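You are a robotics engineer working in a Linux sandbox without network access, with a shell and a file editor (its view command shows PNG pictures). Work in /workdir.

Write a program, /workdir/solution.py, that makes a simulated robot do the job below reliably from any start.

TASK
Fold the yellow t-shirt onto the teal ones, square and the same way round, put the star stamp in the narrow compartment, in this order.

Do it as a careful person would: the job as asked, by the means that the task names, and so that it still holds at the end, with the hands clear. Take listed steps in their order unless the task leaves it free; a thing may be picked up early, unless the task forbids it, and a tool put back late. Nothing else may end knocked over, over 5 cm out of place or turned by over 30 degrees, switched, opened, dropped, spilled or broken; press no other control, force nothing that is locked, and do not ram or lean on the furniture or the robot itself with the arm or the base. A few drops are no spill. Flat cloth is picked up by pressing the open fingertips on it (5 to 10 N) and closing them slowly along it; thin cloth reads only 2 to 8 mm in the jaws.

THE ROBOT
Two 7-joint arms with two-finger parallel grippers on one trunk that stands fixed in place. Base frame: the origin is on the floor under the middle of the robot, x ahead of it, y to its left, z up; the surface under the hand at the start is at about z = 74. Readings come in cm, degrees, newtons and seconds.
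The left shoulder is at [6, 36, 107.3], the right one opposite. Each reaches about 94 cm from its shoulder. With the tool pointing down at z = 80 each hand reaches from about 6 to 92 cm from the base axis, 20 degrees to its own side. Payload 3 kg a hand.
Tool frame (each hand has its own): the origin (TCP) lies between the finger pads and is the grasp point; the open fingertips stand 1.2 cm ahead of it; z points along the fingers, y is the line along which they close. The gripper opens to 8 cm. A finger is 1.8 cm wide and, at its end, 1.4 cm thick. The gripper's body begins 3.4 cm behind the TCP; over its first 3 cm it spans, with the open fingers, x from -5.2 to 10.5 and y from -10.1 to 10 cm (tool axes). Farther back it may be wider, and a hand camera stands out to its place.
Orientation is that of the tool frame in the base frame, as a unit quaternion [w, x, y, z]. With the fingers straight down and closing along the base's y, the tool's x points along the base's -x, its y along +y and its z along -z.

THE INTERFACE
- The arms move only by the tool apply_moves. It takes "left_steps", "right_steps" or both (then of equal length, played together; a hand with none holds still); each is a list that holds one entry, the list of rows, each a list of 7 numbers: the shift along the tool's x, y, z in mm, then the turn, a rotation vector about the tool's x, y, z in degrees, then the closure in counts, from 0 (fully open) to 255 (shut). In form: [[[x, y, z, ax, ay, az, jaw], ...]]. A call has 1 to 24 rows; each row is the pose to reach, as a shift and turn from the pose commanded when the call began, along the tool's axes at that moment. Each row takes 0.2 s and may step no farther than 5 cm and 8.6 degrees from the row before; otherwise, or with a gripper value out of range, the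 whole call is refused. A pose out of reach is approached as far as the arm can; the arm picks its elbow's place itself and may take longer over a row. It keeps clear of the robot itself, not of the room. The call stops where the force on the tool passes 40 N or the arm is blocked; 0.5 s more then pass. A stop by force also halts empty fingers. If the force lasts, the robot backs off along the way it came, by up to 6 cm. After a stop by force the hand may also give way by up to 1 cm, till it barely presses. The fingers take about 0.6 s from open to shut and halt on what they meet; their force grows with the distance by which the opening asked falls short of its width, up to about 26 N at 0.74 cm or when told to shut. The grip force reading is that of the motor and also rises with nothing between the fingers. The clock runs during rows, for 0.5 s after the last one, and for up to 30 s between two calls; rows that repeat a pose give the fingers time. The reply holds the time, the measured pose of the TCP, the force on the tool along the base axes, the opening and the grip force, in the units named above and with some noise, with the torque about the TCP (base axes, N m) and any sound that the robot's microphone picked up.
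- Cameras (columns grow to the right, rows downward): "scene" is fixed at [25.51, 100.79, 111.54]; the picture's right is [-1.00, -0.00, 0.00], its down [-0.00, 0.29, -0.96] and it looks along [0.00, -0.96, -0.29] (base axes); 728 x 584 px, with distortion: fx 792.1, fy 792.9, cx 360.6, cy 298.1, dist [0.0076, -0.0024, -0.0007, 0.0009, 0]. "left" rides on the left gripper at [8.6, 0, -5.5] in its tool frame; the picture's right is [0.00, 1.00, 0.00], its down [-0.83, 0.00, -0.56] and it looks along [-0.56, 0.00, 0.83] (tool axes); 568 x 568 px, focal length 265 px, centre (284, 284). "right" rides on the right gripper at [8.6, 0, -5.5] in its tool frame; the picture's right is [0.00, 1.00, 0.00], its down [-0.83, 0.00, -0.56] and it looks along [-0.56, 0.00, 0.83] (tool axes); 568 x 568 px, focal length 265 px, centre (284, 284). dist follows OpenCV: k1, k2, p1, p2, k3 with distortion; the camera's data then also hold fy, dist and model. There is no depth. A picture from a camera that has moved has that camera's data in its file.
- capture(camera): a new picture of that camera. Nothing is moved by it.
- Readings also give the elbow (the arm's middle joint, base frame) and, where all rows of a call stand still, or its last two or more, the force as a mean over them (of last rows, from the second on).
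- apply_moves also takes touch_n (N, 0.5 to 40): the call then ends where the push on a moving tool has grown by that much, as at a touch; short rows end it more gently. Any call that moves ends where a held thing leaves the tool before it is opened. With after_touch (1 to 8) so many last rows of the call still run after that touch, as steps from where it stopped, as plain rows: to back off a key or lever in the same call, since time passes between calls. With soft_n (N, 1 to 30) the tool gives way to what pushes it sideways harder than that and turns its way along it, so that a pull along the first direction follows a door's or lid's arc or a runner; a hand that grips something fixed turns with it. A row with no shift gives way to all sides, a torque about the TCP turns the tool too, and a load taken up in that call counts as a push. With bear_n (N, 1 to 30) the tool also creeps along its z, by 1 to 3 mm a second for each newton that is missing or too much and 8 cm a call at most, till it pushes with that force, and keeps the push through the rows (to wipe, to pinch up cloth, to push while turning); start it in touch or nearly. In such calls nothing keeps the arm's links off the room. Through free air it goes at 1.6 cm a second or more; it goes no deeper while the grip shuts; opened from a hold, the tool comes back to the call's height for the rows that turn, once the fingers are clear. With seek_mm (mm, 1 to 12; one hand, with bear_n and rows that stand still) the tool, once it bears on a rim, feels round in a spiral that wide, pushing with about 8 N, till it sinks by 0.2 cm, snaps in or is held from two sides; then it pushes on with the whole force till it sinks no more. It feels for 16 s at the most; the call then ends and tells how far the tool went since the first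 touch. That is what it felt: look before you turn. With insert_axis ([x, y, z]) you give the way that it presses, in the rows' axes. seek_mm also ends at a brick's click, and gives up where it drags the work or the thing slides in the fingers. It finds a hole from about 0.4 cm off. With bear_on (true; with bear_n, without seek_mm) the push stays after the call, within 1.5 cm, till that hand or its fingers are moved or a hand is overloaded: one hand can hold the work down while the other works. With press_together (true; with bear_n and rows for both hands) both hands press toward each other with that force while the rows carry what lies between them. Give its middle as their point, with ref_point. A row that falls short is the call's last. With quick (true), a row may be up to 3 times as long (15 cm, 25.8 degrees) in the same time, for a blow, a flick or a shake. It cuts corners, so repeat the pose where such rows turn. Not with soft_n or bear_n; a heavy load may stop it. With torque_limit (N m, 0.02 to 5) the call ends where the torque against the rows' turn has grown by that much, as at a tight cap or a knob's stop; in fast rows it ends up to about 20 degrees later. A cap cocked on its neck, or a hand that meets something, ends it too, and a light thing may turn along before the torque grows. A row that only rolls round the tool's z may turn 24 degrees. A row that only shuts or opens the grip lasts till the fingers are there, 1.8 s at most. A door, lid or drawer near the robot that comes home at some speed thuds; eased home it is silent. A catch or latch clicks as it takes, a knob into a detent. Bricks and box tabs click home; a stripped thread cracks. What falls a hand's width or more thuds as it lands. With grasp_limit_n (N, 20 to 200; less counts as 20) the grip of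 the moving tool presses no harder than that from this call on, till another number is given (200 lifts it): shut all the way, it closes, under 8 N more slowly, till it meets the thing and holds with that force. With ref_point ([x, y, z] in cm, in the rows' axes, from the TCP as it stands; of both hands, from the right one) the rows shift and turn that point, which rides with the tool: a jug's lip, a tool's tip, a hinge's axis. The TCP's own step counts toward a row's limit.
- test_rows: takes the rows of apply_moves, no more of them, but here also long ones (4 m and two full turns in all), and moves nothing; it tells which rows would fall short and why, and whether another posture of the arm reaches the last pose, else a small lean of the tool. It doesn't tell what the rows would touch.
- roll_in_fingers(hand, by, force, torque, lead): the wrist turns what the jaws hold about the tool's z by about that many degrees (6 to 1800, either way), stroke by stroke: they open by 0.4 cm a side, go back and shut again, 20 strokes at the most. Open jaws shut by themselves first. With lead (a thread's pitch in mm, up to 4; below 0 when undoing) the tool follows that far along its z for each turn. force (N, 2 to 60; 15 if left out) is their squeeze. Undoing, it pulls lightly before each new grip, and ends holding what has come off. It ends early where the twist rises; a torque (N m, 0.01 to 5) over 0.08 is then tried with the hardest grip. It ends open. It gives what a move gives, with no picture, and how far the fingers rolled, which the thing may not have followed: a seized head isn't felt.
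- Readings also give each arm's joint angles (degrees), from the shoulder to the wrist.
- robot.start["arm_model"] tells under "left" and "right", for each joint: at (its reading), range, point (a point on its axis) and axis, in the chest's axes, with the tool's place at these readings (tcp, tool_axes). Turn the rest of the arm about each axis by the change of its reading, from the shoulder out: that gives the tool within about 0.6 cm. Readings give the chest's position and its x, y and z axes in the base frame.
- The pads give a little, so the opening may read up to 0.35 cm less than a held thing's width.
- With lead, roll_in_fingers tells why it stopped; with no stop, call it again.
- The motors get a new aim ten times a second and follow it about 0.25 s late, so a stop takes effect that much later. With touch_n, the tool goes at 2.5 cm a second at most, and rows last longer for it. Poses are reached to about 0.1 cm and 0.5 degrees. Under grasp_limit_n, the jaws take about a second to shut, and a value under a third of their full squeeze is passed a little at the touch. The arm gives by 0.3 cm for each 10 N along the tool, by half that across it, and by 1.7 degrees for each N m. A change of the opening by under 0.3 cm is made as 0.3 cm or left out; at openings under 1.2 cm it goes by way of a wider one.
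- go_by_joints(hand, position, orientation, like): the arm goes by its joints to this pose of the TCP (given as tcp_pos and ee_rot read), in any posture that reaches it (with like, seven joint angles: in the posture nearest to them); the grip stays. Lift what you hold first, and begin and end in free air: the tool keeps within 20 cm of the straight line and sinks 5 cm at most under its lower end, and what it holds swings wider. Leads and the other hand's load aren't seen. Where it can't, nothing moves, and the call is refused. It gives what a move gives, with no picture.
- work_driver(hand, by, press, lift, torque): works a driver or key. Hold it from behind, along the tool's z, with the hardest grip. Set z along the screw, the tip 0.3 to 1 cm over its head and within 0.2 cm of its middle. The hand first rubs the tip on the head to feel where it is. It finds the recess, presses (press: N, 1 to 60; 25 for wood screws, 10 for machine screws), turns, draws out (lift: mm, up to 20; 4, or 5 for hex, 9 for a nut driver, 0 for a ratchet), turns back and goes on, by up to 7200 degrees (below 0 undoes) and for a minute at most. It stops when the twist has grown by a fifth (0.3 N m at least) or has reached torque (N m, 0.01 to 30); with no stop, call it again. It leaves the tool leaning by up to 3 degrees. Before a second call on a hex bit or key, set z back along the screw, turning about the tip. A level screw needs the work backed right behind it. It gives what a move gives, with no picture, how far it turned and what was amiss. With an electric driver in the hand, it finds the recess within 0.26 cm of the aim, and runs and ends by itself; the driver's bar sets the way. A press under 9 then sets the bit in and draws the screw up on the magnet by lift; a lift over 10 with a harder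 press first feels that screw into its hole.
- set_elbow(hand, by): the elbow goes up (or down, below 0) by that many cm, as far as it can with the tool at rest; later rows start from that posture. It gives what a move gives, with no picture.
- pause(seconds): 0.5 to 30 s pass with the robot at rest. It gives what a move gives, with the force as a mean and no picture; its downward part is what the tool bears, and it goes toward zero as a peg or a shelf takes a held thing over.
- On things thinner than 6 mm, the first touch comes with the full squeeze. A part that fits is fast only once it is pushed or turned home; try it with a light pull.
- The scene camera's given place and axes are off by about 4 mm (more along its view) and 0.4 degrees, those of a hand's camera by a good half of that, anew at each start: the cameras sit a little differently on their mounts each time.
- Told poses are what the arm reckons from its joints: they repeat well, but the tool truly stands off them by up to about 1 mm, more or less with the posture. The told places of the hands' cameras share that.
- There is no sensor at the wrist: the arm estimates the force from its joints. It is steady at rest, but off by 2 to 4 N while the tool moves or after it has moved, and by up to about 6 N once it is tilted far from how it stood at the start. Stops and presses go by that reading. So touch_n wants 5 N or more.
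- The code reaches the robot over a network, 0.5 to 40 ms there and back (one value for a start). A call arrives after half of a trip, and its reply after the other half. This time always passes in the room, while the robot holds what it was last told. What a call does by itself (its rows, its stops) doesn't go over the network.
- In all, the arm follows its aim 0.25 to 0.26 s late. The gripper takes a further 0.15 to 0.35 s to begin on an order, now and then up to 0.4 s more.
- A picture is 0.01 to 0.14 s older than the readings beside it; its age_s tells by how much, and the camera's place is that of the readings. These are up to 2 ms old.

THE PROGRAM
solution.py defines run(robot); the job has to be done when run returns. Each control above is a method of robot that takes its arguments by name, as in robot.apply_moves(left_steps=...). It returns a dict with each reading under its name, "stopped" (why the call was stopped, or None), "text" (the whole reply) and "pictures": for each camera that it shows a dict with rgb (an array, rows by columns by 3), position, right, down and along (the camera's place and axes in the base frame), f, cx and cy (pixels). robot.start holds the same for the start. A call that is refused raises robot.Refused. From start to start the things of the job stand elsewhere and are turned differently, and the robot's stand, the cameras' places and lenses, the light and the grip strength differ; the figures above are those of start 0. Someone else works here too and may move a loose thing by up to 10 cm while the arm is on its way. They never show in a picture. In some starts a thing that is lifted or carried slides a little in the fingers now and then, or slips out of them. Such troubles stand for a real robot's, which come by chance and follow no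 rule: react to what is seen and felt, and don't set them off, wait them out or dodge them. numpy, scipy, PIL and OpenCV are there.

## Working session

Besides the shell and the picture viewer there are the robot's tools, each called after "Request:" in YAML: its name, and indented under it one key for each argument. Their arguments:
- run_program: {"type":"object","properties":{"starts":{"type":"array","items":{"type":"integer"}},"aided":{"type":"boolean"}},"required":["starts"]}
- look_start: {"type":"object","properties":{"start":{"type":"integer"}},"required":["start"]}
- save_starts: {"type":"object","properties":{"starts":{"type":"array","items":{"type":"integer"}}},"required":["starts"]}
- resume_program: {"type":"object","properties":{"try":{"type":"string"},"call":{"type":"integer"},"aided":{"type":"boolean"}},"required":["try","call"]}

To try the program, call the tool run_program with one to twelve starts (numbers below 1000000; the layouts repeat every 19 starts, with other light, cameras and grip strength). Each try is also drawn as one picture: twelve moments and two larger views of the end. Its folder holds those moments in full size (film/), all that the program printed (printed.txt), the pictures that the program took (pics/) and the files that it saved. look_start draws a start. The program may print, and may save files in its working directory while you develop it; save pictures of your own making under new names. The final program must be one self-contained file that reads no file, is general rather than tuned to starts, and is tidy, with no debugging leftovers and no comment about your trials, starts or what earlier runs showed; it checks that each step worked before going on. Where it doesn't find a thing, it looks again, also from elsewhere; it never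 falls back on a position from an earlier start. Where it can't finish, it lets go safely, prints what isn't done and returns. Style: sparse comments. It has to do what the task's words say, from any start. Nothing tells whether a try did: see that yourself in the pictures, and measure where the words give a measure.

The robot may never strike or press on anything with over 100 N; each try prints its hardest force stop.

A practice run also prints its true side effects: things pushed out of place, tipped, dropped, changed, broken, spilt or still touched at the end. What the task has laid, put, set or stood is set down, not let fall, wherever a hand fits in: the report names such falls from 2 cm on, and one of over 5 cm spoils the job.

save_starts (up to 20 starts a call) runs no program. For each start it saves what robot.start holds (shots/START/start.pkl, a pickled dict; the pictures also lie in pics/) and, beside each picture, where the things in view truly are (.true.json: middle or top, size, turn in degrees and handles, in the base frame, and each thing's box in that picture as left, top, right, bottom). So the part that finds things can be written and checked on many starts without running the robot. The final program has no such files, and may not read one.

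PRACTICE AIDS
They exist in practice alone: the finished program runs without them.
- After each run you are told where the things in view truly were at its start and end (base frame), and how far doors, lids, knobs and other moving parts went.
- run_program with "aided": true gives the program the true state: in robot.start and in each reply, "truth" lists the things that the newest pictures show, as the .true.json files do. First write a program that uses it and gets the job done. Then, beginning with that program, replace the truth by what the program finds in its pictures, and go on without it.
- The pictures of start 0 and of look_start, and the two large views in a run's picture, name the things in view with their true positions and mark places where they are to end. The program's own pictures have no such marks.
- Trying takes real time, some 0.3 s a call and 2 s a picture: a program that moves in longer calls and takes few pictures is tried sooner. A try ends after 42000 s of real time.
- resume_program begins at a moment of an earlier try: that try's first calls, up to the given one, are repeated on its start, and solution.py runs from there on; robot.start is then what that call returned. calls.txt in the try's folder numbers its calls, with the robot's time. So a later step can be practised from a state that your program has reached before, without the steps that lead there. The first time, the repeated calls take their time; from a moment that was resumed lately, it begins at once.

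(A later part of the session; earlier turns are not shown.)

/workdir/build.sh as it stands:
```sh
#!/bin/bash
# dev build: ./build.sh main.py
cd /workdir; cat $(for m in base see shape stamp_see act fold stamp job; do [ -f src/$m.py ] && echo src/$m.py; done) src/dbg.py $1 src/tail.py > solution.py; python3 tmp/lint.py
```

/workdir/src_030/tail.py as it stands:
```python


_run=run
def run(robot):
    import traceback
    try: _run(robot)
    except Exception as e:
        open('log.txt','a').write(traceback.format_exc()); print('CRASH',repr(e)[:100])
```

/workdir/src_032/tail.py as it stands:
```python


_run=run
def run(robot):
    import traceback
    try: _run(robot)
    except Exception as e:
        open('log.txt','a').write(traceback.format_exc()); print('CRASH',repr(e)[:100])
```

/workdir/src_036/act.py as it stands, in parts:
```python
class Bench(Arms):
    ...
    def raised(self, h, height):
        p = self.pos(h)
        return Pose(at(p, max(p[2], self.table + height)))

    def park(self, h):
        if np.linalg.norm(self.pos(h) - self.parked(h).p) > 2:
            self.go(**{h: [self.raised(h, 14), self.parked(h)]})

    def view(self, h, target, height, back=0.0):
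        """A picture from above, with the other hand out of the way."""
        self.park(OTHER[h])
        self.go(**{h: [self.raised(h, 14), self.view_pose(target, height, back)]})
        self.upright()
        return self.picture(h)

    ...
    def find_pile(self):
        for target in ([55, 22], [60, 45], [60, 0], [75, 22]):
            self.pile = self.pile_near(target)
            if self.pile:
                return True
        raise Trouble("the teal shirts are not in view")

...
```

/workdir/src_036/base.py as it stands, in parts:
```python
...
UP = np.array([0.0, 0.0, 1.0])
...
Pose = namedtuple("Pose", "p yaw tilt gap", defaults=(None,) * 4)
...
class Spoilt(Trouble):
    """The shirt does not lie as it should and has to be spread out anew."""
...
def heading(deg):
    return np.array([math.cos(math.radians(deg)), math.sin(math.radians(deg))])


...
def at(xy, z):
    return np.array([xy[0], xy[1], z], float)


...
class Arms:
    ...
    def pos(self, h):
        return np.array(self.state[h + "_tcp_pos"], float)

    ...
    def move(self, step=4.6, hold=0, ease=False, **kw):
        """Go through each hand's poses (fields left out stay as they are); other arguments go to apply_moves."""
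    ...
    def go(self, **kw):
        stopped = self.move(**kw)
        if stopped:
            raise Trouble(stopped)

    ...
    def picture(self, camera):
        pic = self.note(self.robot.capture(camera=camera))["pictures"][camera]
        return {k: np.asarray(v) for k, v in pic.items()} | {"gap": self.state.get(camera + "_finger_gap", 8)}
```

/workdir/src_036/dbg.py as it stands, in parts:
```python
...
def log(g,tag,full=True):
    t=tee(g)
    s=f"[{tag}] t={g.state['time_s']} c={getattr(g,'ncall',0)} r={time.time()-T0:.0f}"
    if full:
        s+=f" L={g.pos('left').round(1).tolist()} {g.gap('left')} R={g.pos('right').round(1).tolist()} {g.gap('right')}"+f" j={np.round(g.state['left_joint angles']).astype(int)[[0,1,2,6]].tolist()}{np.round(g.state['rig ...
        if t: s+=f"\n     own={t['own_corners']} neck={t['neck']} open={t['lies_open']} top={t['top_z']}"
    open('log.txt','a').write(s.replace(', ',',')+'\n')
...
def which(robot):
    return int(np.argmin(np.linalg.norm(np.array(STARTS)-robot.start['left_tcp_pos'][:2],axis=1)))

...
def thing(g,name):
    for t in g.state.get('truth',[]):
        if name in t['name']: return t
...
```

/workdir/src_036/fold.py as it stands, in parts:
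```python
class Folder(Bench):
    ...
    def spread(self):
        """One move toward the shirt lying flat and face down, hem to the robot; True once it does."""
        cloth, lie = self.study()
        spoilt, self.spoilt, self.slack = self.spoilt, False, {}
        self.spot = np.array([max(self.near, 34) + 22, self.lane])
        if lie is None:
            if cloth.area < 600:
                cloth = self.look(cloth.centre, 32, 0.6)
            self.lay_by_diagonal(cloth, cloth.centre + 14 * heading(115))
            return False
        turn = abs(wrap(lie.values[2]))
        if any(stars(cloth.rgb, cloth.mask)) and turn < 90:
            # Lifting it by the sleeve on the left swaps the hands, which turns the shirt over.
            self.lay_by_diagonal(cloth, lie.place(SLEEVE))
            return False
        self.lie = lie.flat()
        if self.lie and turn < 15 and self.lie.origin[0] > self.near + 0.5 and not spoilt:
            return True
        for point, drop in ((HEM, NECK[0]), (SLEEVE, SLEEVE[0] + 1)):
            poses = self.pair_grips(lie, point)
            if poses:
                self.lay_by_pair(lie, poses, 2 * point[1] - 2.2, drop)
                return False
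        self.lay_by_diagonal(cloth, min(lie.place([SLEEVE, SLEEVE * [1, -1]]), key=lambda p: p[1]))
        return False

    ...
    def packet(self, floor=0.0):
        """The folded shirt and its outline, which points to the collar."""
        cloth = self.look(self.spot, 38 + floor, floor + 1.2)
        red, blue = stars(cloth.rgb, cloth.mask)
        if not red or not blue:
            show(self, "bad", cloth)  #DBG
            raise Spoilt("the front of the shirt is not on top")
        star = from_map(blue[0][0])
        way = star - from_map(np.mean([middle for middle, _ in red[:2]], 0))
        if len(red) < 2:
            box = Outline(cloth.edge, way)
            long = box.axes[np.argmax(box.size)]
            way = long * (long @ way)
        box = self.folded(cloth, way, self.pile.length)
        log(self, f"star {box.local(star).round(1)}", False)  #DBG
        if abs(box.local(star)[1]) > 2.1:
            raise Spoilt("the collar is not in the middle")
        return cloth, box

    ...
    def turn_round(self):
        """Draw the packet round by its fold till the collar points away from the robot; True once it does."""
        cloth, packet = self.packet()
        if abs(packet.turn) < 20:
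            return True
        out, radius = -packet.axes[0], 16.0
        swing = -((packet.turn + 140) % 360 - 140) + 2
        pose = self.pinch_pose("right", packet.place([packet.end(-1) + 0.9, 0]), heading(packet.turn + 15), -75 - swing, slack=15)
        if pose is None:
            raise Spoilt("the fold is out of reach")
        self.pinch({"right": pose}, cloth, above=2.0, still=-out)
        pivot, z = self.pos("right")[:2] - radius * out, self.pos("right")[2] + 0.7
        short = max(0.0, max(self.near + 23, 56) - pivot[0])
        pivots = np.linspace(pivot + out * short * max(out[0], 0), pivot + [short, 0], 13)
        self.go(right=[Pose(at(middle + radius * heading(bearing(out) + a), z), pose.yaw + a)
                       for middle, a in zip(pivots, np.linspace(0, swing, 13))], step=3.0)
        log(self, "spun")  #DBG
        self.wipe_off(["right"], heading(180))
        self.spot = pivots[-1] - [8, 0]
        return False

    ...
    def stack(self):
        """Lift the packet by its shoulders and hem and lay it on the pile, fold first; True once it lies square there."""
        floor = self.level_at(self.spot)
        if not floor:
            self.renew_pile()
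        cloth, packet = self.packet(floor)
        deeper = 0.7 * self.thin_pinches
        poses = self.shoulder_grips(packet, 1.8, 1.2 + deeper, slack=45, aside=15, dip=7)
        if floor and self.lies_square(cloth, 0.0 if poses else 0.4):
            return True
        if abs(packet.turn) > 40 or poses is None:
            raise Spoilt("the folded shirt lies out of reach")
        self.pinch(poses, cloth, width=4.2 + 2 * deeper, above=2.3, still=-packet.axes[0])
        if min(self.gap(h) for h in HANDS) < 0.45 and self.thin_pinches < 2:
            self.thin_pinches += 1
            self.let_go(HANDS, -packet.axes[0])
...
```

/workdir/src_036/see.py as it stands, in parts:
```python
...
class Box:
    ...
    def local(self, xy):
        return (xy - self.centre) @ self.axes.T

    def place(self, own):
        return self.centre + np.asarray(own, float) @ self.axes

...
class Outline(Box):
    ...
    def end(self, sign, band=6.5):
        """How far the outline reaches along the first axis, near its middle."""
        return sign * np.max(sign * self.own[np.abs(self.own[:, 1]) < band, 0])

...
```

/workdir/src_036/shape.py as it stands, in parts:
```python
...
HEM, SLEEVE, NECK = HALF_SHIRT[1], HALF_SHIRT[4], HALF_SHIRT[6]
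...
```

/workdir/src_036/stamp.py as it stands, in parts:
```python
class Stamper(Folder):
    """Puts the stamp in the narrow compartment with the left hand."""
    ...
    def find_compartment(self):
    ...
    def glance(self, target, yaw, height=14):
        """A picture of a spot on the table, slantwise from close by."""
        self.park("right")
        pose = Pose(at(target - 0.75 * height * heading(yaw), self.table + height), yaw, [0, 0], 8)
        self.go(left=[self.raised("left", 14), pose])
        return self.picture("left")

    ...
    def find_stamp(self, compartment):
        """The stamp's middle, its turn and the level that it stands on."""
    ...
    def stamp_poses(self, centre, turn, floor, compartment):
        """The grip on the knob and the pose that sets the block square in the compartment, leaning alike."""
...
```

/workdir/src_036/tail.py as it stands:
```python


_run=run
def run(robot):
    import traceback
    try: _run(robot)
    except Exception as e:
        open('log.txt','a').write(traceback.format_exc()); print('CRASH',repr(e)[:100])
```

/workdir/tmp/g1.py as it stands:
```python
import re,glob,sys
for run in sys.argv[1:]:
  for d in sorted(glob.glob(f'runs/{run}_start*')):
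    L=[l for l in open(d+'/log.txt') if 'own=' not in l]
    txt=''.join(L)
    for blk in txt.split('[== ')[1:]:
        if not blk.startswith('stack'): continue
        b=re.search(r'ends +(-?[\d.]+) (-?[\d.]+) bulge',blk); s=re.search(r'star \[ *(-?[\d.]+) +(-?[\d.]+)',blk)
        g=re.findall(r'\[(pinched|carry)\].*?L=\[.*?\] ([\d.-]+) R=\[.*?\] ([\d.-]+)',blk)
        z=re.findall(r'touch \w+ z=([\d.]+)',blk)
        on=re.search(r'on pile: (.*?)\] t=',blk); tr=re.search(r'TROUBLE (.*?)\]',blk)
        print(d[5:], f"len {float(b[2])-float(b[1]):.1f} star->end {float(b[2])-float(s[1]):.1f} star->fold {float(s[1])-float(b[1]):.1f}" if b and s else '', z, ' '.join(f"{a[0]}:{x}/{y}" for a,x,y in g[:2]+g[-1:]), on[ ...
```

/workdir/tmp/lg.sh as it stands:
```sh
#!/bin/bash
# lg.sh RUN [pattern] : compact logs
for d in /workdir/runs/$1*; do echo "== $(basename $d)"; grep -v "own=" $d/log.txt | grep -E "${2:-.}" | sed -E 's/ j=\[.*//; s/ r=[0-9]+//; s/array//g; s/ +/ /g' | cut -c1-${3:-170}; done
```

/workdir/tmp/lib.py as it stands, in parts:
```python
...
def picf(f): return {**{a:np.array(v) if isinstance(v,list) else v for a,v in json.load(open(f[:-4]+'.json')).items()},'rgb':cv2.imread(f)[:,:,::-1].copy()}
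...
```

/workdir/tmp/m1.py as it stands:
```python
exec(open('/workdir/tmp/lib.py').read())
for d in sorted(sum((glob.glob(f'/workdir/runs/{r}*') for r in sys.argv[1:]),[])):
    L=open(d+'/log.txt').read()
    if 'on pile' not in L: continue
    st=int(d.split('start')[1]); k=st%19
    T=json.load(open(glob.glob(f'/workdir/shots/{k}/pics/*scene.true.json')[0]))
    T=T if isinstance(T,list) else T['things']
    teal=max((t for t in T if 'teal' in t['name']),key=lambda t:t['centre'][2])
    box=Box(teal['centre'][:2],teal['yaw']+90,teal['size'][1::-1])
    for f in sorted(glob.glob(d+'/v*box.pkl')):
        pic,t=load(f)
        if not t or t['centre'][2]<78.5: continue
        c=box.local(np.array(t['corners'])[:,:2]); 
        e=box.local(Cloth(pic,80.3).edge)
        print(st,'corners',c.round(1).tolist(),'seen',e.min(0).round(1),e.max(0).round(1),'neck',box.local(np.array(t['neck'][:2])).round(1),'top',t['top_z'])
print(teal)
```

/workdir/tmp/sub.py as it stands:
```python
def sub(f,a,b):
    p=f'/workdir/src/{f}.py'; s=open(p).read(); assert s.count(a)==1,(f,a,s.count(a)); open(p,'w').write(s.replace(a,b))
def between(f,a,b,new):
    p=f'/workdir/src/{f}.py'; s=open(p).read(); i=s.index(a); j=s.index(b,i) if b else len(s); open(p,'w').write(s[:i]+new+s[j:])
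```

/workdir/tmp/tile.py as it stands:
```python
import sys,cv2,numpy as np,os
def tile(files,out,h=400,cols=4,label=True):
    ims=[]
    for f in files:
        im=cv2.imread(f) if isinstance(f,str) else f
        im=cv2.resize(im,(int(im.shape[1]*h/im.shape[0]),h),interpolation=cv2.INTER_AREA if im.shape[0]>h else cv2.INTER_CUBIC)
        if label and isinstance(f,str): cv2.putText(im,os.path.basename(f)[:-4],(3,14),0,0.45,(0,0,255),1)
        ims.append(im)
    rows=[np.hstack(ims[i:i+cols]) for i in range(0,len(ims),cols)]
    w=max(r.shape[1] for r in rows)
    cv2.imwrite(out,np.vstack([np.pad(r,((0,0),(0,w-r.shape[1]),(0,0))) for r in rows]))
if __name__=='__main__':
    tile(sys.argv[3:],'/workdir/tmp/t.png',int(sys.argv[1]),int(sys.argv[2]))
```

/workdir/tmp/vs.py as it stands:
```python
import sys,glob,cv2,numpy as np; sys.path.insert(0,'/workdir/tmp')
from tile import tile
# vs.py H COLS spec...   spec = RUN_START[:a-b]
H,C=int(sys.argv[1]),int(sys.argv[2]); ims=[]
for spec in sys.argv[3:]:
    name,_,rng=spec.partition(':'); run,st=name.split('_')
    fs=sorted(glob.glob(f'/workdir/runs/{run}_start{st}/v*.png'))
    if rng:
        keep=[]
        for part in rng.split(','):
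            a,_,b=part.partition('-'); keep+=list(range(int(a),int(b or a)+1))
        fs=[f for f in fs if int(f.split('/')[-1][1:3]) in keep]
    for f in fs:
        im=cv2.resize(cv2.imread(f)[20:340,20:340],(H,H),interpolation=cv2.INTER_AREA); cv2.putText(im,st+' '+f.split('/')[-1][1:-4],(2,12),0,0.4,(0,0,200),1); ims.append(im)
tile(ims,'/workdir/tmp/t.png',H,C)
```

View /workdir/tmp/t.png

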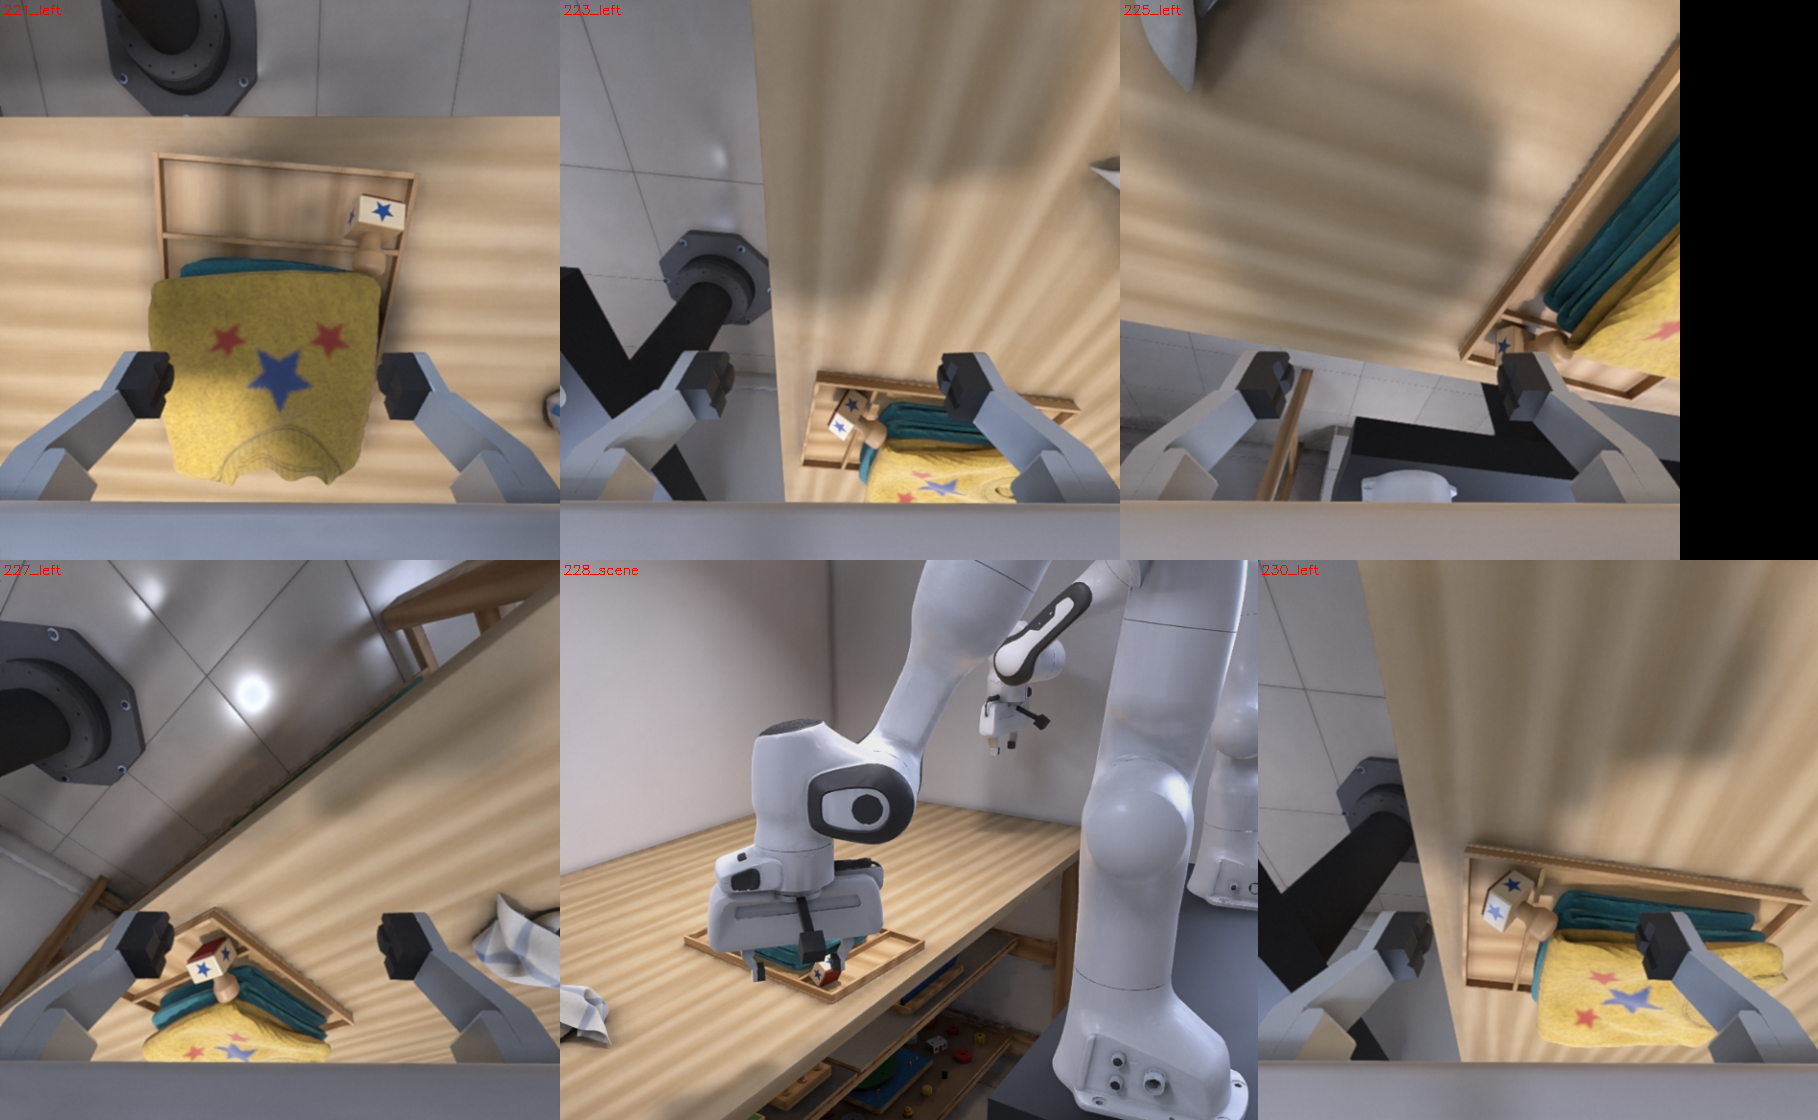

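```bash
cd /workdir; for s in 130 120 127 123; do echo == $s; python3 - <<E
import re
t=open('runs/036_start$s/log.txt').read().split('[== ')
i=max(k for k,b in enumerate(t) if b.startswith('fold_half'))
for b in t[i:i+2]:
    print(re.sub(r' (c|r|t)=[\d.]+| j=\S+| open.*','',b).replace('\n     own',' own')[:1150] if b is t[i] else re.sub(r' (c|r|t)=[\d.]+| j=\S+| open.*','',b).replace('\n     own',' own')[:330])
E
grep limits runs/036_start$s/log.txt; done
```

```text
== 130
fold_half]
[box [ 57.8 -20.4] 23.5 [42.5 17. ] ends -22.0 22.0 bulge 1.1/0.7 dent 2.0] L=[60.4,45.8,95.7] 7.99 R=[61.7,-17.4,112.1] 7.99 own=[[38.7,-30.4,74.5],[37.7,-27.6,75.2],[69.4,-19.7,75.5],[66.5,-10.9,75.8]] neck=[77.4,-12.7,74.2]
[left [72.7 -6.2 75.4] yaw -66 tilt [-2. -6.]]
[right [ 78.8 -18.9  75.4] yaw 114 tilt [-4. -2.]]
   (hover mismatch 0.0)
[touch left z=75.57 f=2.4]
[touch right z=75.64 f=2.7]
[pinched] L=[71.1,-7.1,75.6] 0.43 R=[77.1,-19.5,75.7] 0.23 own=[[38.9,-30.1,74.6],[38.0,-27.3,75.4],[69.6,-19.7,75.5],[66.7,-11.1,75.8]] neck=[75.5,-13.6,74.4]
[arc] L=[54.8,-14.1,86.7] 0.43 R=[60.2,-27.0,86.8] 0.2 own=[[38.9,-30.1,74.6],[38.0,-27.4,75.4],[60.0,-24.2,77.5],[56.6,-16.8,74.9]] neck=[58.7,-21.1,85.1]
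[arc] L=[38.7,-21.3,77.1] 0.43 R=[43.8,-34.1,77.0] 0.23 own=[[38.8,-30.2,74.7],[37.6,-27.4,74.9],[49.5,-27.8,75.6],[52.3,-19.0,74.9]] neck=[42.7,-28.1,75.9]

turn_round]
[upright right [-91.1,-16.0,98.0,116.5,17.6,80.2,-0.8] -> [5.0,2.8,6.9,117.1,3.4,77.6,10.9]]
[box [ 47.9 -24.6] -156.3 [20.3 17.2] ends -10.4 10.9 bulge 1.0/0.7 dent 1.2] L=[60.2,45.7,96.2] 7.99 R=[54.1,-24.8,104.2] 7.99 own=[[38.7,-30.2,74.7],[37.6,-27.3,74.9],[49.6,-27.8,75.6],[52.4,-19.0,74.8]] neck=[39.4,-29.4,76
[limits 39.599999999999994 -69.0 tray 4.6 lane -23.9] t=9.2 c=10 r=13
== 120
fold_half]
[box [ 55.7 -19.9] 16.2 [41.9 17.6] ends -21.6 21.9 bulge 0.9/0.4 dent 1.5] L=[60.0,46.0,96.0] 8.0 R=[61.0,-20.2,111.4] 8.0 own=[[36.1,-27.0,74.7],[34.7,-23.2,75.5],[66.1,-21.0,75.6],[65.2,-12.9,76.2]] neck=[75.6,-14.4,74.2]
[left [71.3 -7.8 75.4] yaw -74 tilt [-2. -6.]]
[right [ 76.5 -21.5  75.4] yaw 106 tilt [-4. -1.]]
   (hover mismatch 0.1)
[touch left z=75.46 f=2.8]
[touch right z=75.60 f=0.6]
[pinched] L=[69.5,-8.4,75.5] 0.81 R=[74.7,-22.0,75.6] 0.36 own=[[36.1,-27.0,74.7],[34.7,-23.2,75.5],[66.2,-20.9,75.6],[65.1,-12.8,76.3]] neck=[73.4,-15.1,75.3]
[arc] L=[53.5,-13.0,86.0] 0.28 R=[57.5,-26.9,86.6] 0.34 own=[[36.2,-27.0,74.8],[34.7,-23.2,75.5],[59.6,-22.7,78.1],[53.4,-18.0,76.0]] neck=[56.8,-20.0,86.0]
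[arc] L=[37.6,-17.6,77.1] 0.28 R=[40.8,-31.9,77.0] 0.34 own=[[35.5,-26.8,74.7],[34.1,-22.7,75.1],[47.2,-26.3,75.7],[43.7,-19.2,74.9]] neck=[40.0,-25.0,77.1]

turn_round]
[upright right [-82.4,-36.4,84.9,118.1,34.6,88.0,-12.7] -> [7.4,0.3,6.9,120.3,4.3,77.0,12.6]]
[box [ 44.9 -22.9] -165.9 [20.4 17.6] ends -10.4 11.1 bulge 0.9/0.4 dent 0.6] L=[59.9,46.0,96.1] 7.99 R=[52.0,-22.9,104.1] 8.0 own=[[35.3,-26.9,74.7],[33.8,-22.9,74.9],[47.1,-26.2,75.7],[43.3,-19.2,74.9]] neck=[35.6,-25.9,75
[limits 35.19999999999999 -79.0 tray 0.1 lane -28.4] t=9.6 c=10 r=15
== 127
fold_half]
[box [ 55.4 -14.7] 13.1 [42.6 17.6] ends -21.6 22.3 bulge 1.0/0.8 dent 0.9] L=[59.8,46.0,96.0] 7.98 R=[61.2,-12.6,111.6] 7.94 own=[[35.6,-22.6,76.3],[36.5,-17.0,76.0],[67.5,-15.3,75.0],[66.9,-6.4,75.6]] neck=[76.6,-9.8,74.2]
[left [72.8 -3.1 75.4] yaw -77 tilt [-4. -2.]]
[right [ 76.1 -17.3  75.4] yaw 103 tilt [-4. -1.]]
   (hover mismatch 0.1)
[touch left z=75.55 f=2.5]
[touch right z=75.59 f=0.4]
[pinched] L=[71.0,-3.6,75.6] 0.46 R=[74.3,-17.7,75.6] 0.38 own=[[35.7,-22.5,76.3],[36.6,-16.9,76.0],[67.5,-15.3,75.1],[66.9,-6.6,75.7]] neck=[74.2,-10.5,74.5]
[arc] L=[53.9,-7.5,86.6] 0.42 R=[57.1,-21.8,86.6] 0.34 own=[[35.7,-22.7,76.3],[36.6,-16.9,76.0],[56.1,-17.7,80.5],[50.7,-15.6,76.7]] neck=[56.9,-14.6,85.7]
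[arc] L=[36.6,-11.8,77.2] 0.42 R=[40.1,-25.5,77.1] 0.34 own=[[35.7,-22.8,75.8],[36.7,-16.7,75.8],[42.4,-20.6,76.0],[45.3,-18.9,74.5]] neck=[40.0,-18.4,77.1]

turn_round]
[upright left [-74.0,18.7,65.3,124.8,-22.3,49.3,4.9] -> [-4.8,8.0,-5.8,125.7,1.3,46.3,-11.6]]
[upright right [-79.0,-24.6,91.8,116.7,27.2,82.9,0.9] -> [5.1,2.3,15.5,118.1,5.7,76.5,18.5]]
[box [ 43.5 -17.5] -164.5 [20.8 17.7] ends -10.5 11.5 bulge 1.1/0.3 dent 1.3] L=[59.9,46.0,96.2] 8.02 R=[51.5,-17.0,104.1] 8.02 own
[limits 34.599999999999994 -69.4 tray 8.0 lane -20.5] t=7.5 c=8 r=10
== 123
fold_half]
[box [ 60.5 -10.8] 12.8 [42.7 17.7] ends -21.9 22.3 bulge 0.9/0.6 dent 0.9] L=[60.1,45.7,96.2] 7.96 R=[59.3,-10.4,120.3] 7.96 own=[[40.8,-17.9,75.6],[39.7,-13.2,76.4],[73.3,-11.8,75.6],[72.4,-3.0,75.6]] neck=[81.3,-5.8,74.2]
[left [78.1  0.7 75.4] yaw -77 tilt [ -0. -16.]]
[left [78.1  0.7 75.4] yaw -77 tilt [ -0. -16.]]
[right [ 81.4 -13.6  75.4] yaw 88 tilt [-1.  6.]]
   (hover mismatch 2.4)
[touch left z=75.69 f=2.9]
[touch right z=75.71 f=2.3]
[pinched] L=[76.4,0.2,75.7] 0.75 R=[79.6,-13.5,75.7] 0.2 own=[[41.2,-17.6,75.3],[40.1,-12.9,76.2],[73.6,-11.8,75.5],[72.5,-3.0,75.7]] neck=[79.9,-5.6,74.3]
[arc] L=[58.8,-3.7,86.8] 0.34 R=[61.9,-17.4,86.8] 0.2 own=[[41.2,-17.6,75.4],[40.1,-12.9,76.2],[61.6,-15.1,79.5],[56.2,-9.7,76.8]] neck=[61.9,-9.4,85.8]
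[arc] L=[41.6,-7.6,77.1] 0.37 R=[44.6,-21.3,77.1] 0.2 own=[[40.6,-17.9,75.4],[39.8,-12.5,76.0],[48.5,-18.1,75.5],[49.1,-10.8,74.4]] neck=[44.5,-13.4,76.7]

turn_round]
[upright right [-7.0,14.4,31.6,104.5,-0.1,79.8,25.0] -> [6.5,12.9,16.7,104.5,3.4,79.8,22.2]]
[box [ 49.7 -13.5] -168.1 [19.8 18.5] ends -10.0 10.4 bulge 0.8/0.3 dent 0.8] L=[60.1,45.8,95.9] 7.99 R=[56.5,-13.4,104.1] 7.99 own=[[40.6,-18.0,75.4],[39.8,-12.6,75.9],[48.7,-18.1,75.5],[49.2,-10.8,74.5]] neck=[43.7,-13.9,76
[limits 39.8 -64.4 tray 17.6 lane -12.0] t=10.3 c=10 r=15
```

```bash
cd /workdir; cat > tmp/g3.py <<'E'
import re,glob,sys,json,numpy as np
for run in sys.argv[1:]:
  for d in sorted(glob.glob(f'runs/{run}_start*')):
    out=[]
    for blk in open(d+'/log.txt').read().split('[== ')[1:]:
        if not blk.startswith(('stack','turn_round')): continue
        m=re.search(r'box \[ *([\d.]+) +(-?[\d.]+) *\] (-?[\d.]+) .*?ends +(-?[\d.]+) (-?[\d.]+).*?\n +own=(\S+) neck=(\S+)',blk); s=re.search(r'star \[ *(-?[\d.]+) +(-?[\d.]+)',blk)
        if not m or not s: continue
        c=np.array([float(m[1]),float(m[2])]); t=np.radians(float(m[3])); a=np.array([np.cos(t),np.sin(t)])
        own=np.array(json.loads(m[6])); n=np.array(json.loads(m[7]))
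        f=lambda p:(p[:2]-c)@a-float(m[5])
        out.append(f"{blk[0]}: s{float(s[1])-float(m[5]):.1f} n{f(n):.1f} h{f(own[0]):.1f},{f(own[1]):.1f}")
    if out: print(d[5:],' | '.join(out[:1]+out[2:3]+out[-1:]))
E
python3 tmp/g3.py 032 036
```

```text
032_start81 t: s-12.6 n-1.0 h-3.8,-3.4 | s: s-13.2 n-0.3 h-2.4,-2.1 | s: s-12.1 n-1.9 h-4.2,-4.0
032_start82 t: s-12.6 n-0.6 h-1.0,-2.2 | s: s-12.7 n-0.2 h-0.4,-1.5 | s: s-12.6 n-1.0 h-1.5,-3.0
032_start83 t: s-13.4 n-3.8 h-1.2,-0.4 | s: s-14.7 n-2.5 h-1.6,-0.6 | s: s-13.0 n-1.7 h-2.6,-0.9
032_start84 t: s-13.1 n-1.4 h-2.0,-0.8 | s: s-13.8 n-1.2 h-1.4,-0.3 | s: s-13.4 n-1.5 h-1.8,-1.4
032_start85 t: s-14.9 n-4.8 h-1.2,-0.9 | s: s-15.4 n-5.0 h-1.5,-1.1 | s: s-15.1 n-4.3 h-0.9,-0.3
032_start86 t: s-13.0 n-0.5 h-1.1,-0.2 | s: s-14.0 n-1.1 h-1.4,-0.4 | s: s-13.3 n-1.0 h-1.2,-0.1
032_start87 t: s-12.7 n-0.9 h-3.0,-1.4 | s: s-12.8 n-0.1 h-1.9,-0.4 | s: s-12.8 n-0.1 h-1.9,-0.4
032_start88 t: s-13.2 n-0.8 h-2.0,-2.6 | s: s-13.3 n-0.4 h-1.1,-1.6 | s: s-13.3 n-0.4 h-1.1,-1.6
032_start89 t: s-12.8 n-1.3 h-4.2,-4.2 | s: s-13.1 n-0.8 h-3.5,-3.5 | s: s-12.4 n-0.5 h-4.4,-3.9
032_start90 t: s-13.0 n-1.5 h-2.2,-2.9 | s: s-13.6 n-1.1 h-1.3,-2.3 | s: s-12.5 n-1.2 h-1.4,-2.8
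036_start119 t: s-13.0 n-0.9 h-2.1,-0.7 | s: s-13.2 n-0.9 h-1.8,-0.2 | s: s-12.4 n-1.1 h-2.3,-0.9
036_start120 t: s-14.3 n-1.3 h-0.8,-0.3 | s: s-15.0 n-2.7 h-1.3,-1.1 | s: s-15.0 n-2.7 h-1.3,-1.1
036_start121 t: s-13.6 n-1.4 h-2.0,-2.3 | s: s-14.0 n-1.1 h-1.3,-1.9 | s: s-13.6 n-1.3 h-1.6,-2.1
036_start122 t: s-12.9 n-0.6 h-2.8,-1.6 | t: s-13.5 n-0.7 h-2.2,-1.1 | s: s-13.2 n-1.1 h-3.4,-1.7
036_start124 t: s-13.2 n-1.4 h-0.7,-1.3 | s: s-13.4 n-1.4 h-0.7,-1.2 | s: s-13.0 n-1.0 h-0.8,-1.1
036_start125 t: s-12.6 n-1.0 h-2.9,-2.5 | s: s-13.2 n-0.8 h-2.1,-1.8 | s: s-13.0 n-1.9 h-2.5,-3.0
036_start126 t: s-13.3 n-0.5 h-1.7,-2.3 | t: s-13.2 n-0.4 h-1.6,-2.2
036_start127 t: s-13.2 n-1.2 h-2.5,-5.0 | s: s-13.3 n-0.5 h-1.5,-4.3 | s: s-13.0 n-1.1 h-1.9,-4.8
036_start129 t: s-13.0 n-0.8 h-1.3,-1.5 | s: s-13.3 n-0.6 h-0.6,-0.8 | s: s-13.1 n-1.2 h-1.8,-1.9
036_start130 t: s-14.3 n-1.2 h-0.2,-0.4 | s: s-15.3 n-2.1 h-0.7,-1.2 | s: s-14.8 n-1.8 h-0.5,-1.3
```

```bash
cd /workdir; python3 tmp/vs.py 300 6 036_128:1-10 036_126:2-5 036_121:4-7; tmp/lg.sh 036_start128 "fit err|slack|TROUBLE|STOP|limits" 120
```

```text
== 036_start128
[limits 34.19999999999999 -64.4 tray 14.2 lane -14.3] t=9.4 c=10
[fit err=2.89 v=[45.5,-74.6,33.3,-104.5,15.0] area=322] t=11.1 c=12 L=[60.0,45.9,96.0] 7.99 R=[59.0,-41.9,121.5] 7.99
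[fit err=1.87 v=[49.6,-4.1,209.8,191.7,13.4] area=533] t=79.1 c=39 L=[60.0,46.0,96.2] 7.99 R=[58.3,-14.3,120.7] 7.96
[fit err=0.64 v=[29.4,-30.2,43.3,-176.7,12.2] area=1008] t=144.6 c=65 L=[59.9,46.0,96.0] 7.96 R=[58.4,-14.4,120.8] 7.96
[fit err=0.62 v=[24.5,-2.3,-38.5,181.6,12.4] area=941] t=213.8 c=89 L=[60.0,46.0,96.0] 7.99 R=[58.1,-14.2,120.8] 7.99
[fit err=0.44 v=[69.2,-14.5,-182.2,178.0,15.0] area=1074] t=250.6 c=103 L=[60.0,46.0,96.0] 7.97 R=[58.2,-14.2,120.8] 7.9
[fit err=0.47 v=[34.5,-13.9,1.5,99.6,18.7] area=1434] t=288.0 c=118 L=[60.0,45.9,95.8] 7.99 R=[58.4,-14.2,120.6] 7.99
[fit err=0.71 v=[37.2,-14.9,4.3,95.8,17.3] area=1399] t=330.3 c=132 L=[59.9,46.0,96.2] 7.99 R=[58.3,-14.3,120.8] 7.99
[slack [0.7 5.7] sunk 0.1] t=330.3 c=132
[slack [-0.7 -5. ] sunk -1.1] t=330.3 c=132
[fit err=0.80 v=[37.7,-12.6,1.4,97.1,18.2] area=1365] t=357.1 c=145 L=[59.9,46.0,96.0] 7.99 R=[58.3,-14.1,120.7] 7.97
[slack [2.7 3.9] sunk 1.5] t=357.1 c=145
[slack [ 0.1 -4.2] sunk -0.4] t=357.1 c=145
[fit err=0.75 v=[40.1,-8.4,-6.7,23.8,20.3] area=1357] t=382.8 c=158 L=[59.9,46.0,95.9] 7.99 R=[58.6,-12.4,121.0] 7.99
[slack [5.6 1.8] sunk 2.2] t=382.8 c=158
[slack [-1.6 -5.1] sunk -0.8] t=382.8 c=158
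```

View /workdir/tmp/t.png

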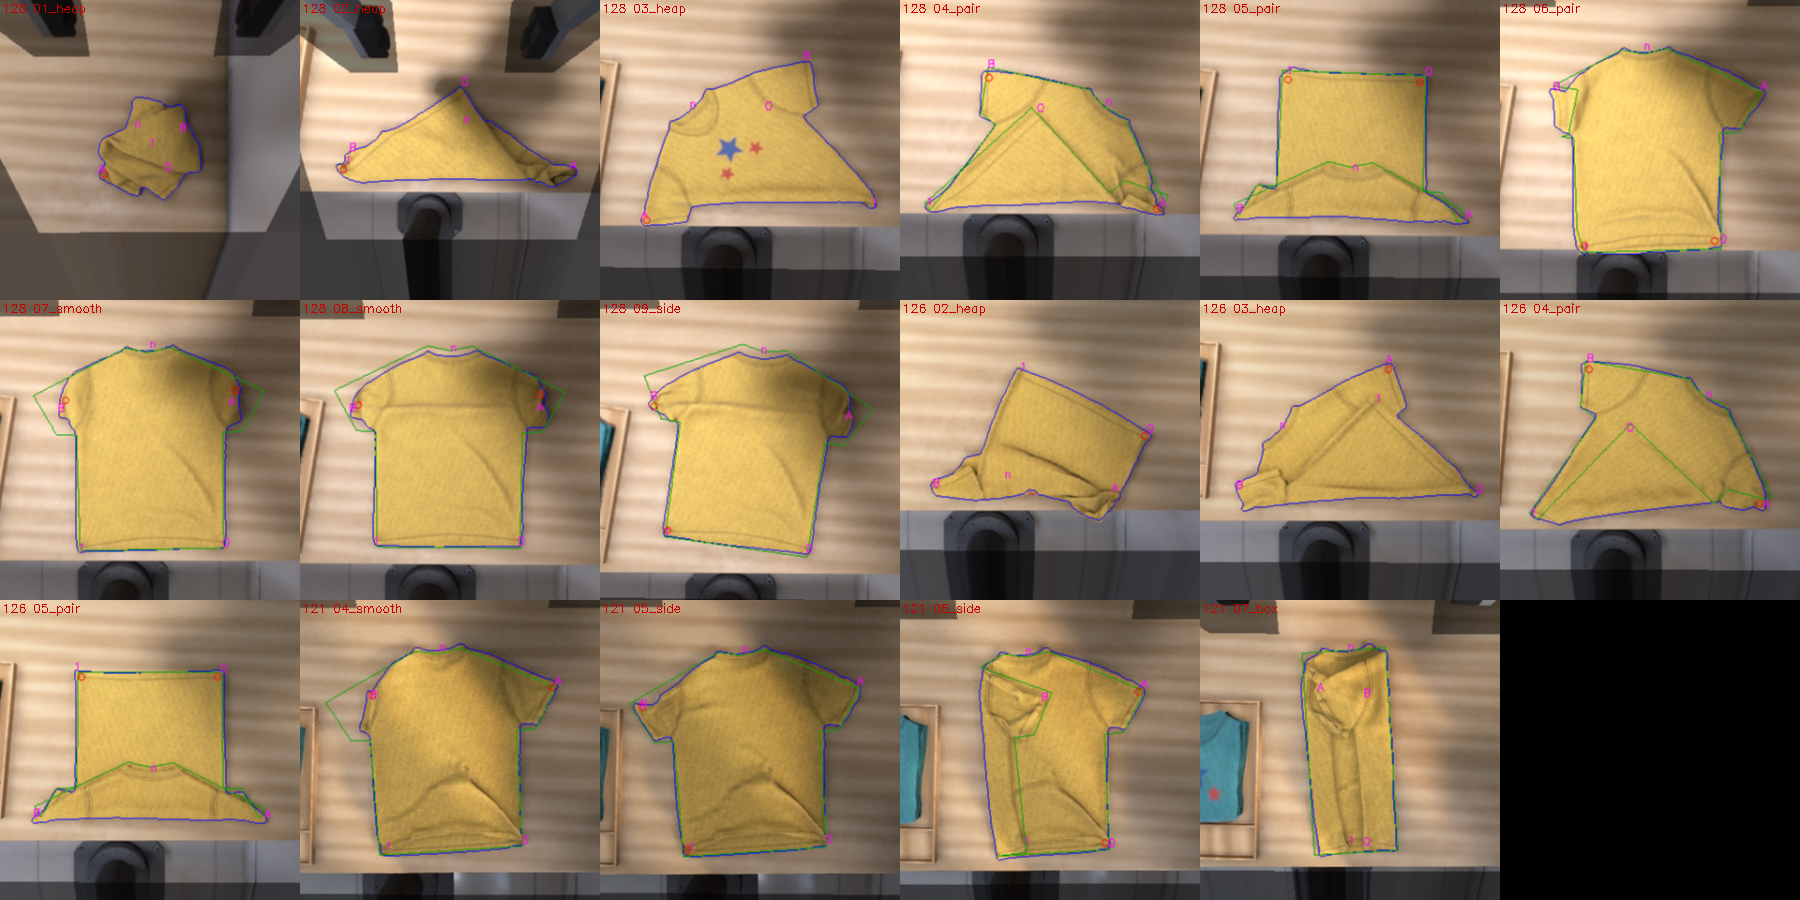

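```bash
cd /workdir
ls runs/036_start120/film runs/036_start127/film; cat runs/036_start120/pics/000_scene.json | head -c 900; echo; cat tmp/lib.py; grep -n "carry" runs/036_start1*/log.txt | cut -c1-60 | awk 'NR%3==1'
```

```text
runs/036_start120/film:
00_0s.png
01_23s.png
02_54s.png
03_77s.png
04_102s.png
05_132s.png
06_172s.png
07_218s.png
08_272s.png
09_323s.png
10_402s.png
11_485s.png

runs/036_start127/film:
00_0s.png
01_28s.png
02_50s.png
03_83s.png
04_107s.png
05_136s.png
06_166s.png
07_210s.png
08_268s.png
09_338s.png
10_404s.png
11_444s.png
{"position": [3.6, 116.72, 127.54], "right": [-0.9362, -0.3515, 0.0], "down": [-0.1043, 0.2777, -0.955], "along": [0.3356, -0.8941, -0.2967], "f": 792.1, "cx": 360.6, "cy": 298.1, "fy": 792.9, "dist": [0.0076, -0.0024, -0.0007, 0.0009, 0], "model": "radial", "age_s": 0.099}
import sys,glob,pickle,re,json
src=''.join(open(f'/workdir/src/{m}.py').read() for m in 'base see shape stamp_see act fold stamp job'.split())
src='\n'.join(l for l in src.split('\n') if not l.rstrip().endswith('#DBG'))
exec(src)
def load(f): return pickle.load(open(f,'rb'))
def picf(f): return {**{a:np.array(v) if isinstance(v,list) else v for a,v in json.load(open(f[:-4]+'.json')).items()},'rgb':cv2.imread(f)[:,:,::-1].copy()}
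def truths(k):
    T=json.load(open(glob.glob(f'/workdir/shots/{k%19}/pics/*scene.true.json')[0])); return T if isinstance(T,list) else T['things']
runs/036_start119/log.txt:148:[carry] t=395.9 c=183 r=7965 L
runs/036_start120/log.txt:147:[carry] t=404.8 c=177 r=7762 L
runs/036_start121/log.txt:139:[carry] t=390.2 c=168 r=8253 L
runs/036_start122/log.txt:129:[carry] t=353.3 c=156 r=7043 L
runs/036_start124/log.txt:119:[carry] t=352.7 c=149 r=7561 L
runs/036_start125/log.txt:122:[carry] t=341.3 c=148 r=6813 L
runs/036_start127/log.txt:136:[carry] t=374.1 c=162 r=7704 L
runs/036_start129/log.txt:129:[carry] t=344.9 c=156 r=6786 L
runs/036_start130/log.txt:175:[carry] t=500.5 c=222 r=9194 L
```

```bash
cd /workdir; cat > tmp/g4.py <<'E'
exec(open('/workdir/tmp/lib.py').read())
for d in sorted(glob.glob('runs/036_start*')):
    fs=sorted(glob.glob(d+'/pics/*left.png'))[1:4]
    pics=[picf(f) for f in fs]
    for a,b in ((1,0),(2,1)):
        try:
            if abs(pics[a]['position'][1]-pics[b]['position'][1]-11)<0.5:
                p=find_pile([pics[a],pics[b]]); print(d[-3:],p.size.round(2),round(p.length,2),'star->end',round(p.end(1)-p.marks[0][0],2),'top',round(p.top,2)); break
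        except Exception as e: pass
E
python3 tmp/g4.py; python3 tmp/m1.py 036
```

```text
119 [20.86 17.59] 21.94 star->end 12.59 top 78.02
120 [21.08 17.77] 22.19 star->end 12.78 top 77.29
121 [20.9  17.69] 21.97 star->end 12.69 top 78.0
122 [21.09 17.81] 22.17 star->end 12.74 top 77.4
123 [20.91 17.62] 21.98 star->end 12.7 top 78.31
124 [20.8  17.53] 21.94 star->end 12.69 top 78.19
125 [20.94 17.71] 22.04 star->end 12.68 top 77.86
126 [20.88 17.58] 21.93 star->end 12.62 top 77.36
127 [20.79 17.54] 21.91 star->end 12.59 top 78.28
128 [21.2  17.84] 22.26 star->end 12.8 top 77.42
129 [20.92 17.66] 21.93 star->end 12.6 top 77.94
130 [20.88 17.59] 21.95 star->end 12.7 top 77.58
119 corners [[-10.8, 8.8], [-10.2, -9.8], [8.9, -9.0], [8.8, 8.6]] seen [-11.3  -9.9] [10.2  8.3] neck [ 9.1 -0.6] top 82.1
122 corners [[-10.3, -9.1], [10.2, -7.5], [10.0, 8.6], [-10.4, 9.4]] seen [-10.7  -9.1] [11.1  9.9] neck [10.5 -0.1] top 81.8
124 corners [[-10.7, 7.9], [-9.5, -9.5], [9.9, -7.9], [8.8, 8.9]] seen [-11.5 -10.1] [10.8  9.4] neck [9.6 1.5] top 81.8
125 corners [[-9.7, -9.7], [10.6, -8.2], [10.0, 9.3], [-9.8, 8.8]] seen [-10.3  -9.8] [11.8  9. ] neck [10.3  1.4] top 81.8
127 corners [[-11.0, -9.2], [7.6, -9.4], [8.3, 9.4], [-11.1, 9.2]] seen [-12.   -9.7] [10.4  9.1] neck [9.3 1.4] top 82.0
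129 corners [[-10.6, 8.3], [-9.7, -9.2], [9.8, -8.5], [9.0, 8.7]] seen [-10.7  -9.2] [11.4  9.2] neck [10.3  0.1] top 81.6
{'name': 'folded teal t-shirt', 'centre': [54.3, 22.3, 77.6], 'size': [18.9, 22.9, 2.1], 'yaw': -76.0, 'tilt': 0, 'foot_top_z': [76.6, 78.7], 'box': [268, 392, 466, 524]}
```

```bash
cd /workdir; python3 - <<'E'
exec(open('tmp/sub.py').read())
sub('fold','''        if self.lie and turn < 15 and self.lie.origin[0] > self.near + 0.5 and not spoilt:''','''        if self.lie and turn < 15 and self.lie.place([HEM, HEM * [1, -1]])[:, 0].min() > self.near - 1.3 and not spoilt:''')
sub('fold','''        """The folded shirt and its outline, which points to the collar."""''','''        """The folded shirt, its outline, which points to the collar, and how far the hem shows beyond the shoulders."""''')
sub('fold','''            raise Spoilt("the collar is not in the middle")
        return cloth, box''','''            raise Spoilt("the collar is not in the middle")
        return cloth, box, box.end(1) - box.local(star)[0] - (self.pile.end(1) - self.pile.marks[0, 0])''')
sub('fold','''        cloth, packet = self.packet()
''','''        cloth, packet, _ = self.packet()
''')
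sub('fold','''        cloth, packet = self.packet(floor)
        deeper = 0.7 * self.thin_pinches
''','''        cloth, packet, hem_shows = self.packet(floor)
        deeper = min(0.7 * self.thin_pinches + max(hem_shows - 0.9, 0), 1.8)
''')
E
cat > tmp/e18.py <<'E'


LIMIT=9000
def run(robot):
    g = Stamper(robot)
    k = which(robot)
    g.find_pile(); g.near=24; g.wall=-64
    comp = g.find_compartment()
    centre, turn, floor = g.find_stamp(comp)
    grip, goal = g.stamp_poses(centre, turn, floor, comp)
    g.go(left=[g.raised("left", 14), grip._replace(p=grip.p + 8 * UP)])
    g.go(left=grip); g.go(left=[Pose(gap=5), Pose(gap=3.5), Pose(gap=0)], hold=3)
    g.go(left=Pose(grip.p + 4.5 * UP))
    spots = [((0, 11.6), 0, 0), ((0, 12.8), 0, 0), ((0, 10.0), 0, 0), ((3, 4), 0, 0), ((0, 3), 50, 0), ((2, 19), 55, 30), ((2, 19), 55, -60), ((0, 12), 35, -70),
             ((0.5, 6), 50, -70), ((1, 13), 45, 60), ((2, 20), 55, -110), ((0, 9), 30, 20)]
    own, lean, way = spots[k % len(spots)]
    p = at(comp.place(own), g.table + 8.0)
    g.move(left=Pose(p + 1.5*UP, comp.turn + way + 180*0, [0, 0]), step=3)
    g.move(left=Pose(p, comp.turn + way, -lean * heading(comp.turn + way) * (1 if abs(way) > 50 else -1) * 1.0), step=3)
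    g.move(left=[Pose(gap=5), Pose(gap=7)], hold=6)
    g.move(left=Pose(g.pos('left') + 8 * UP))
    g.park('left')
    pics = [g.picture('scene')]
    s = thing(g, 'stamp'); print(k, own, lean, way, s)
    hint = np.array(s['centre'][:2])
    for yaw in (-85, -165, -40, 10, -125, 60):
        try: pics.append(g.glance(hint + [0.8, -0.7], yaw))
        except Trouble as e: print('T', e)
    pics.append(g.view('left', hint, 22))
    pickle.dump((pics, thing(g, 'stamp'), (comp.centre, comp.turn), (g.pile.centre, g.pile.turn)), open('tipped.pkl', 'wb'))
E
./build.sh tmp/e18.py
```

```text
(no output)
```

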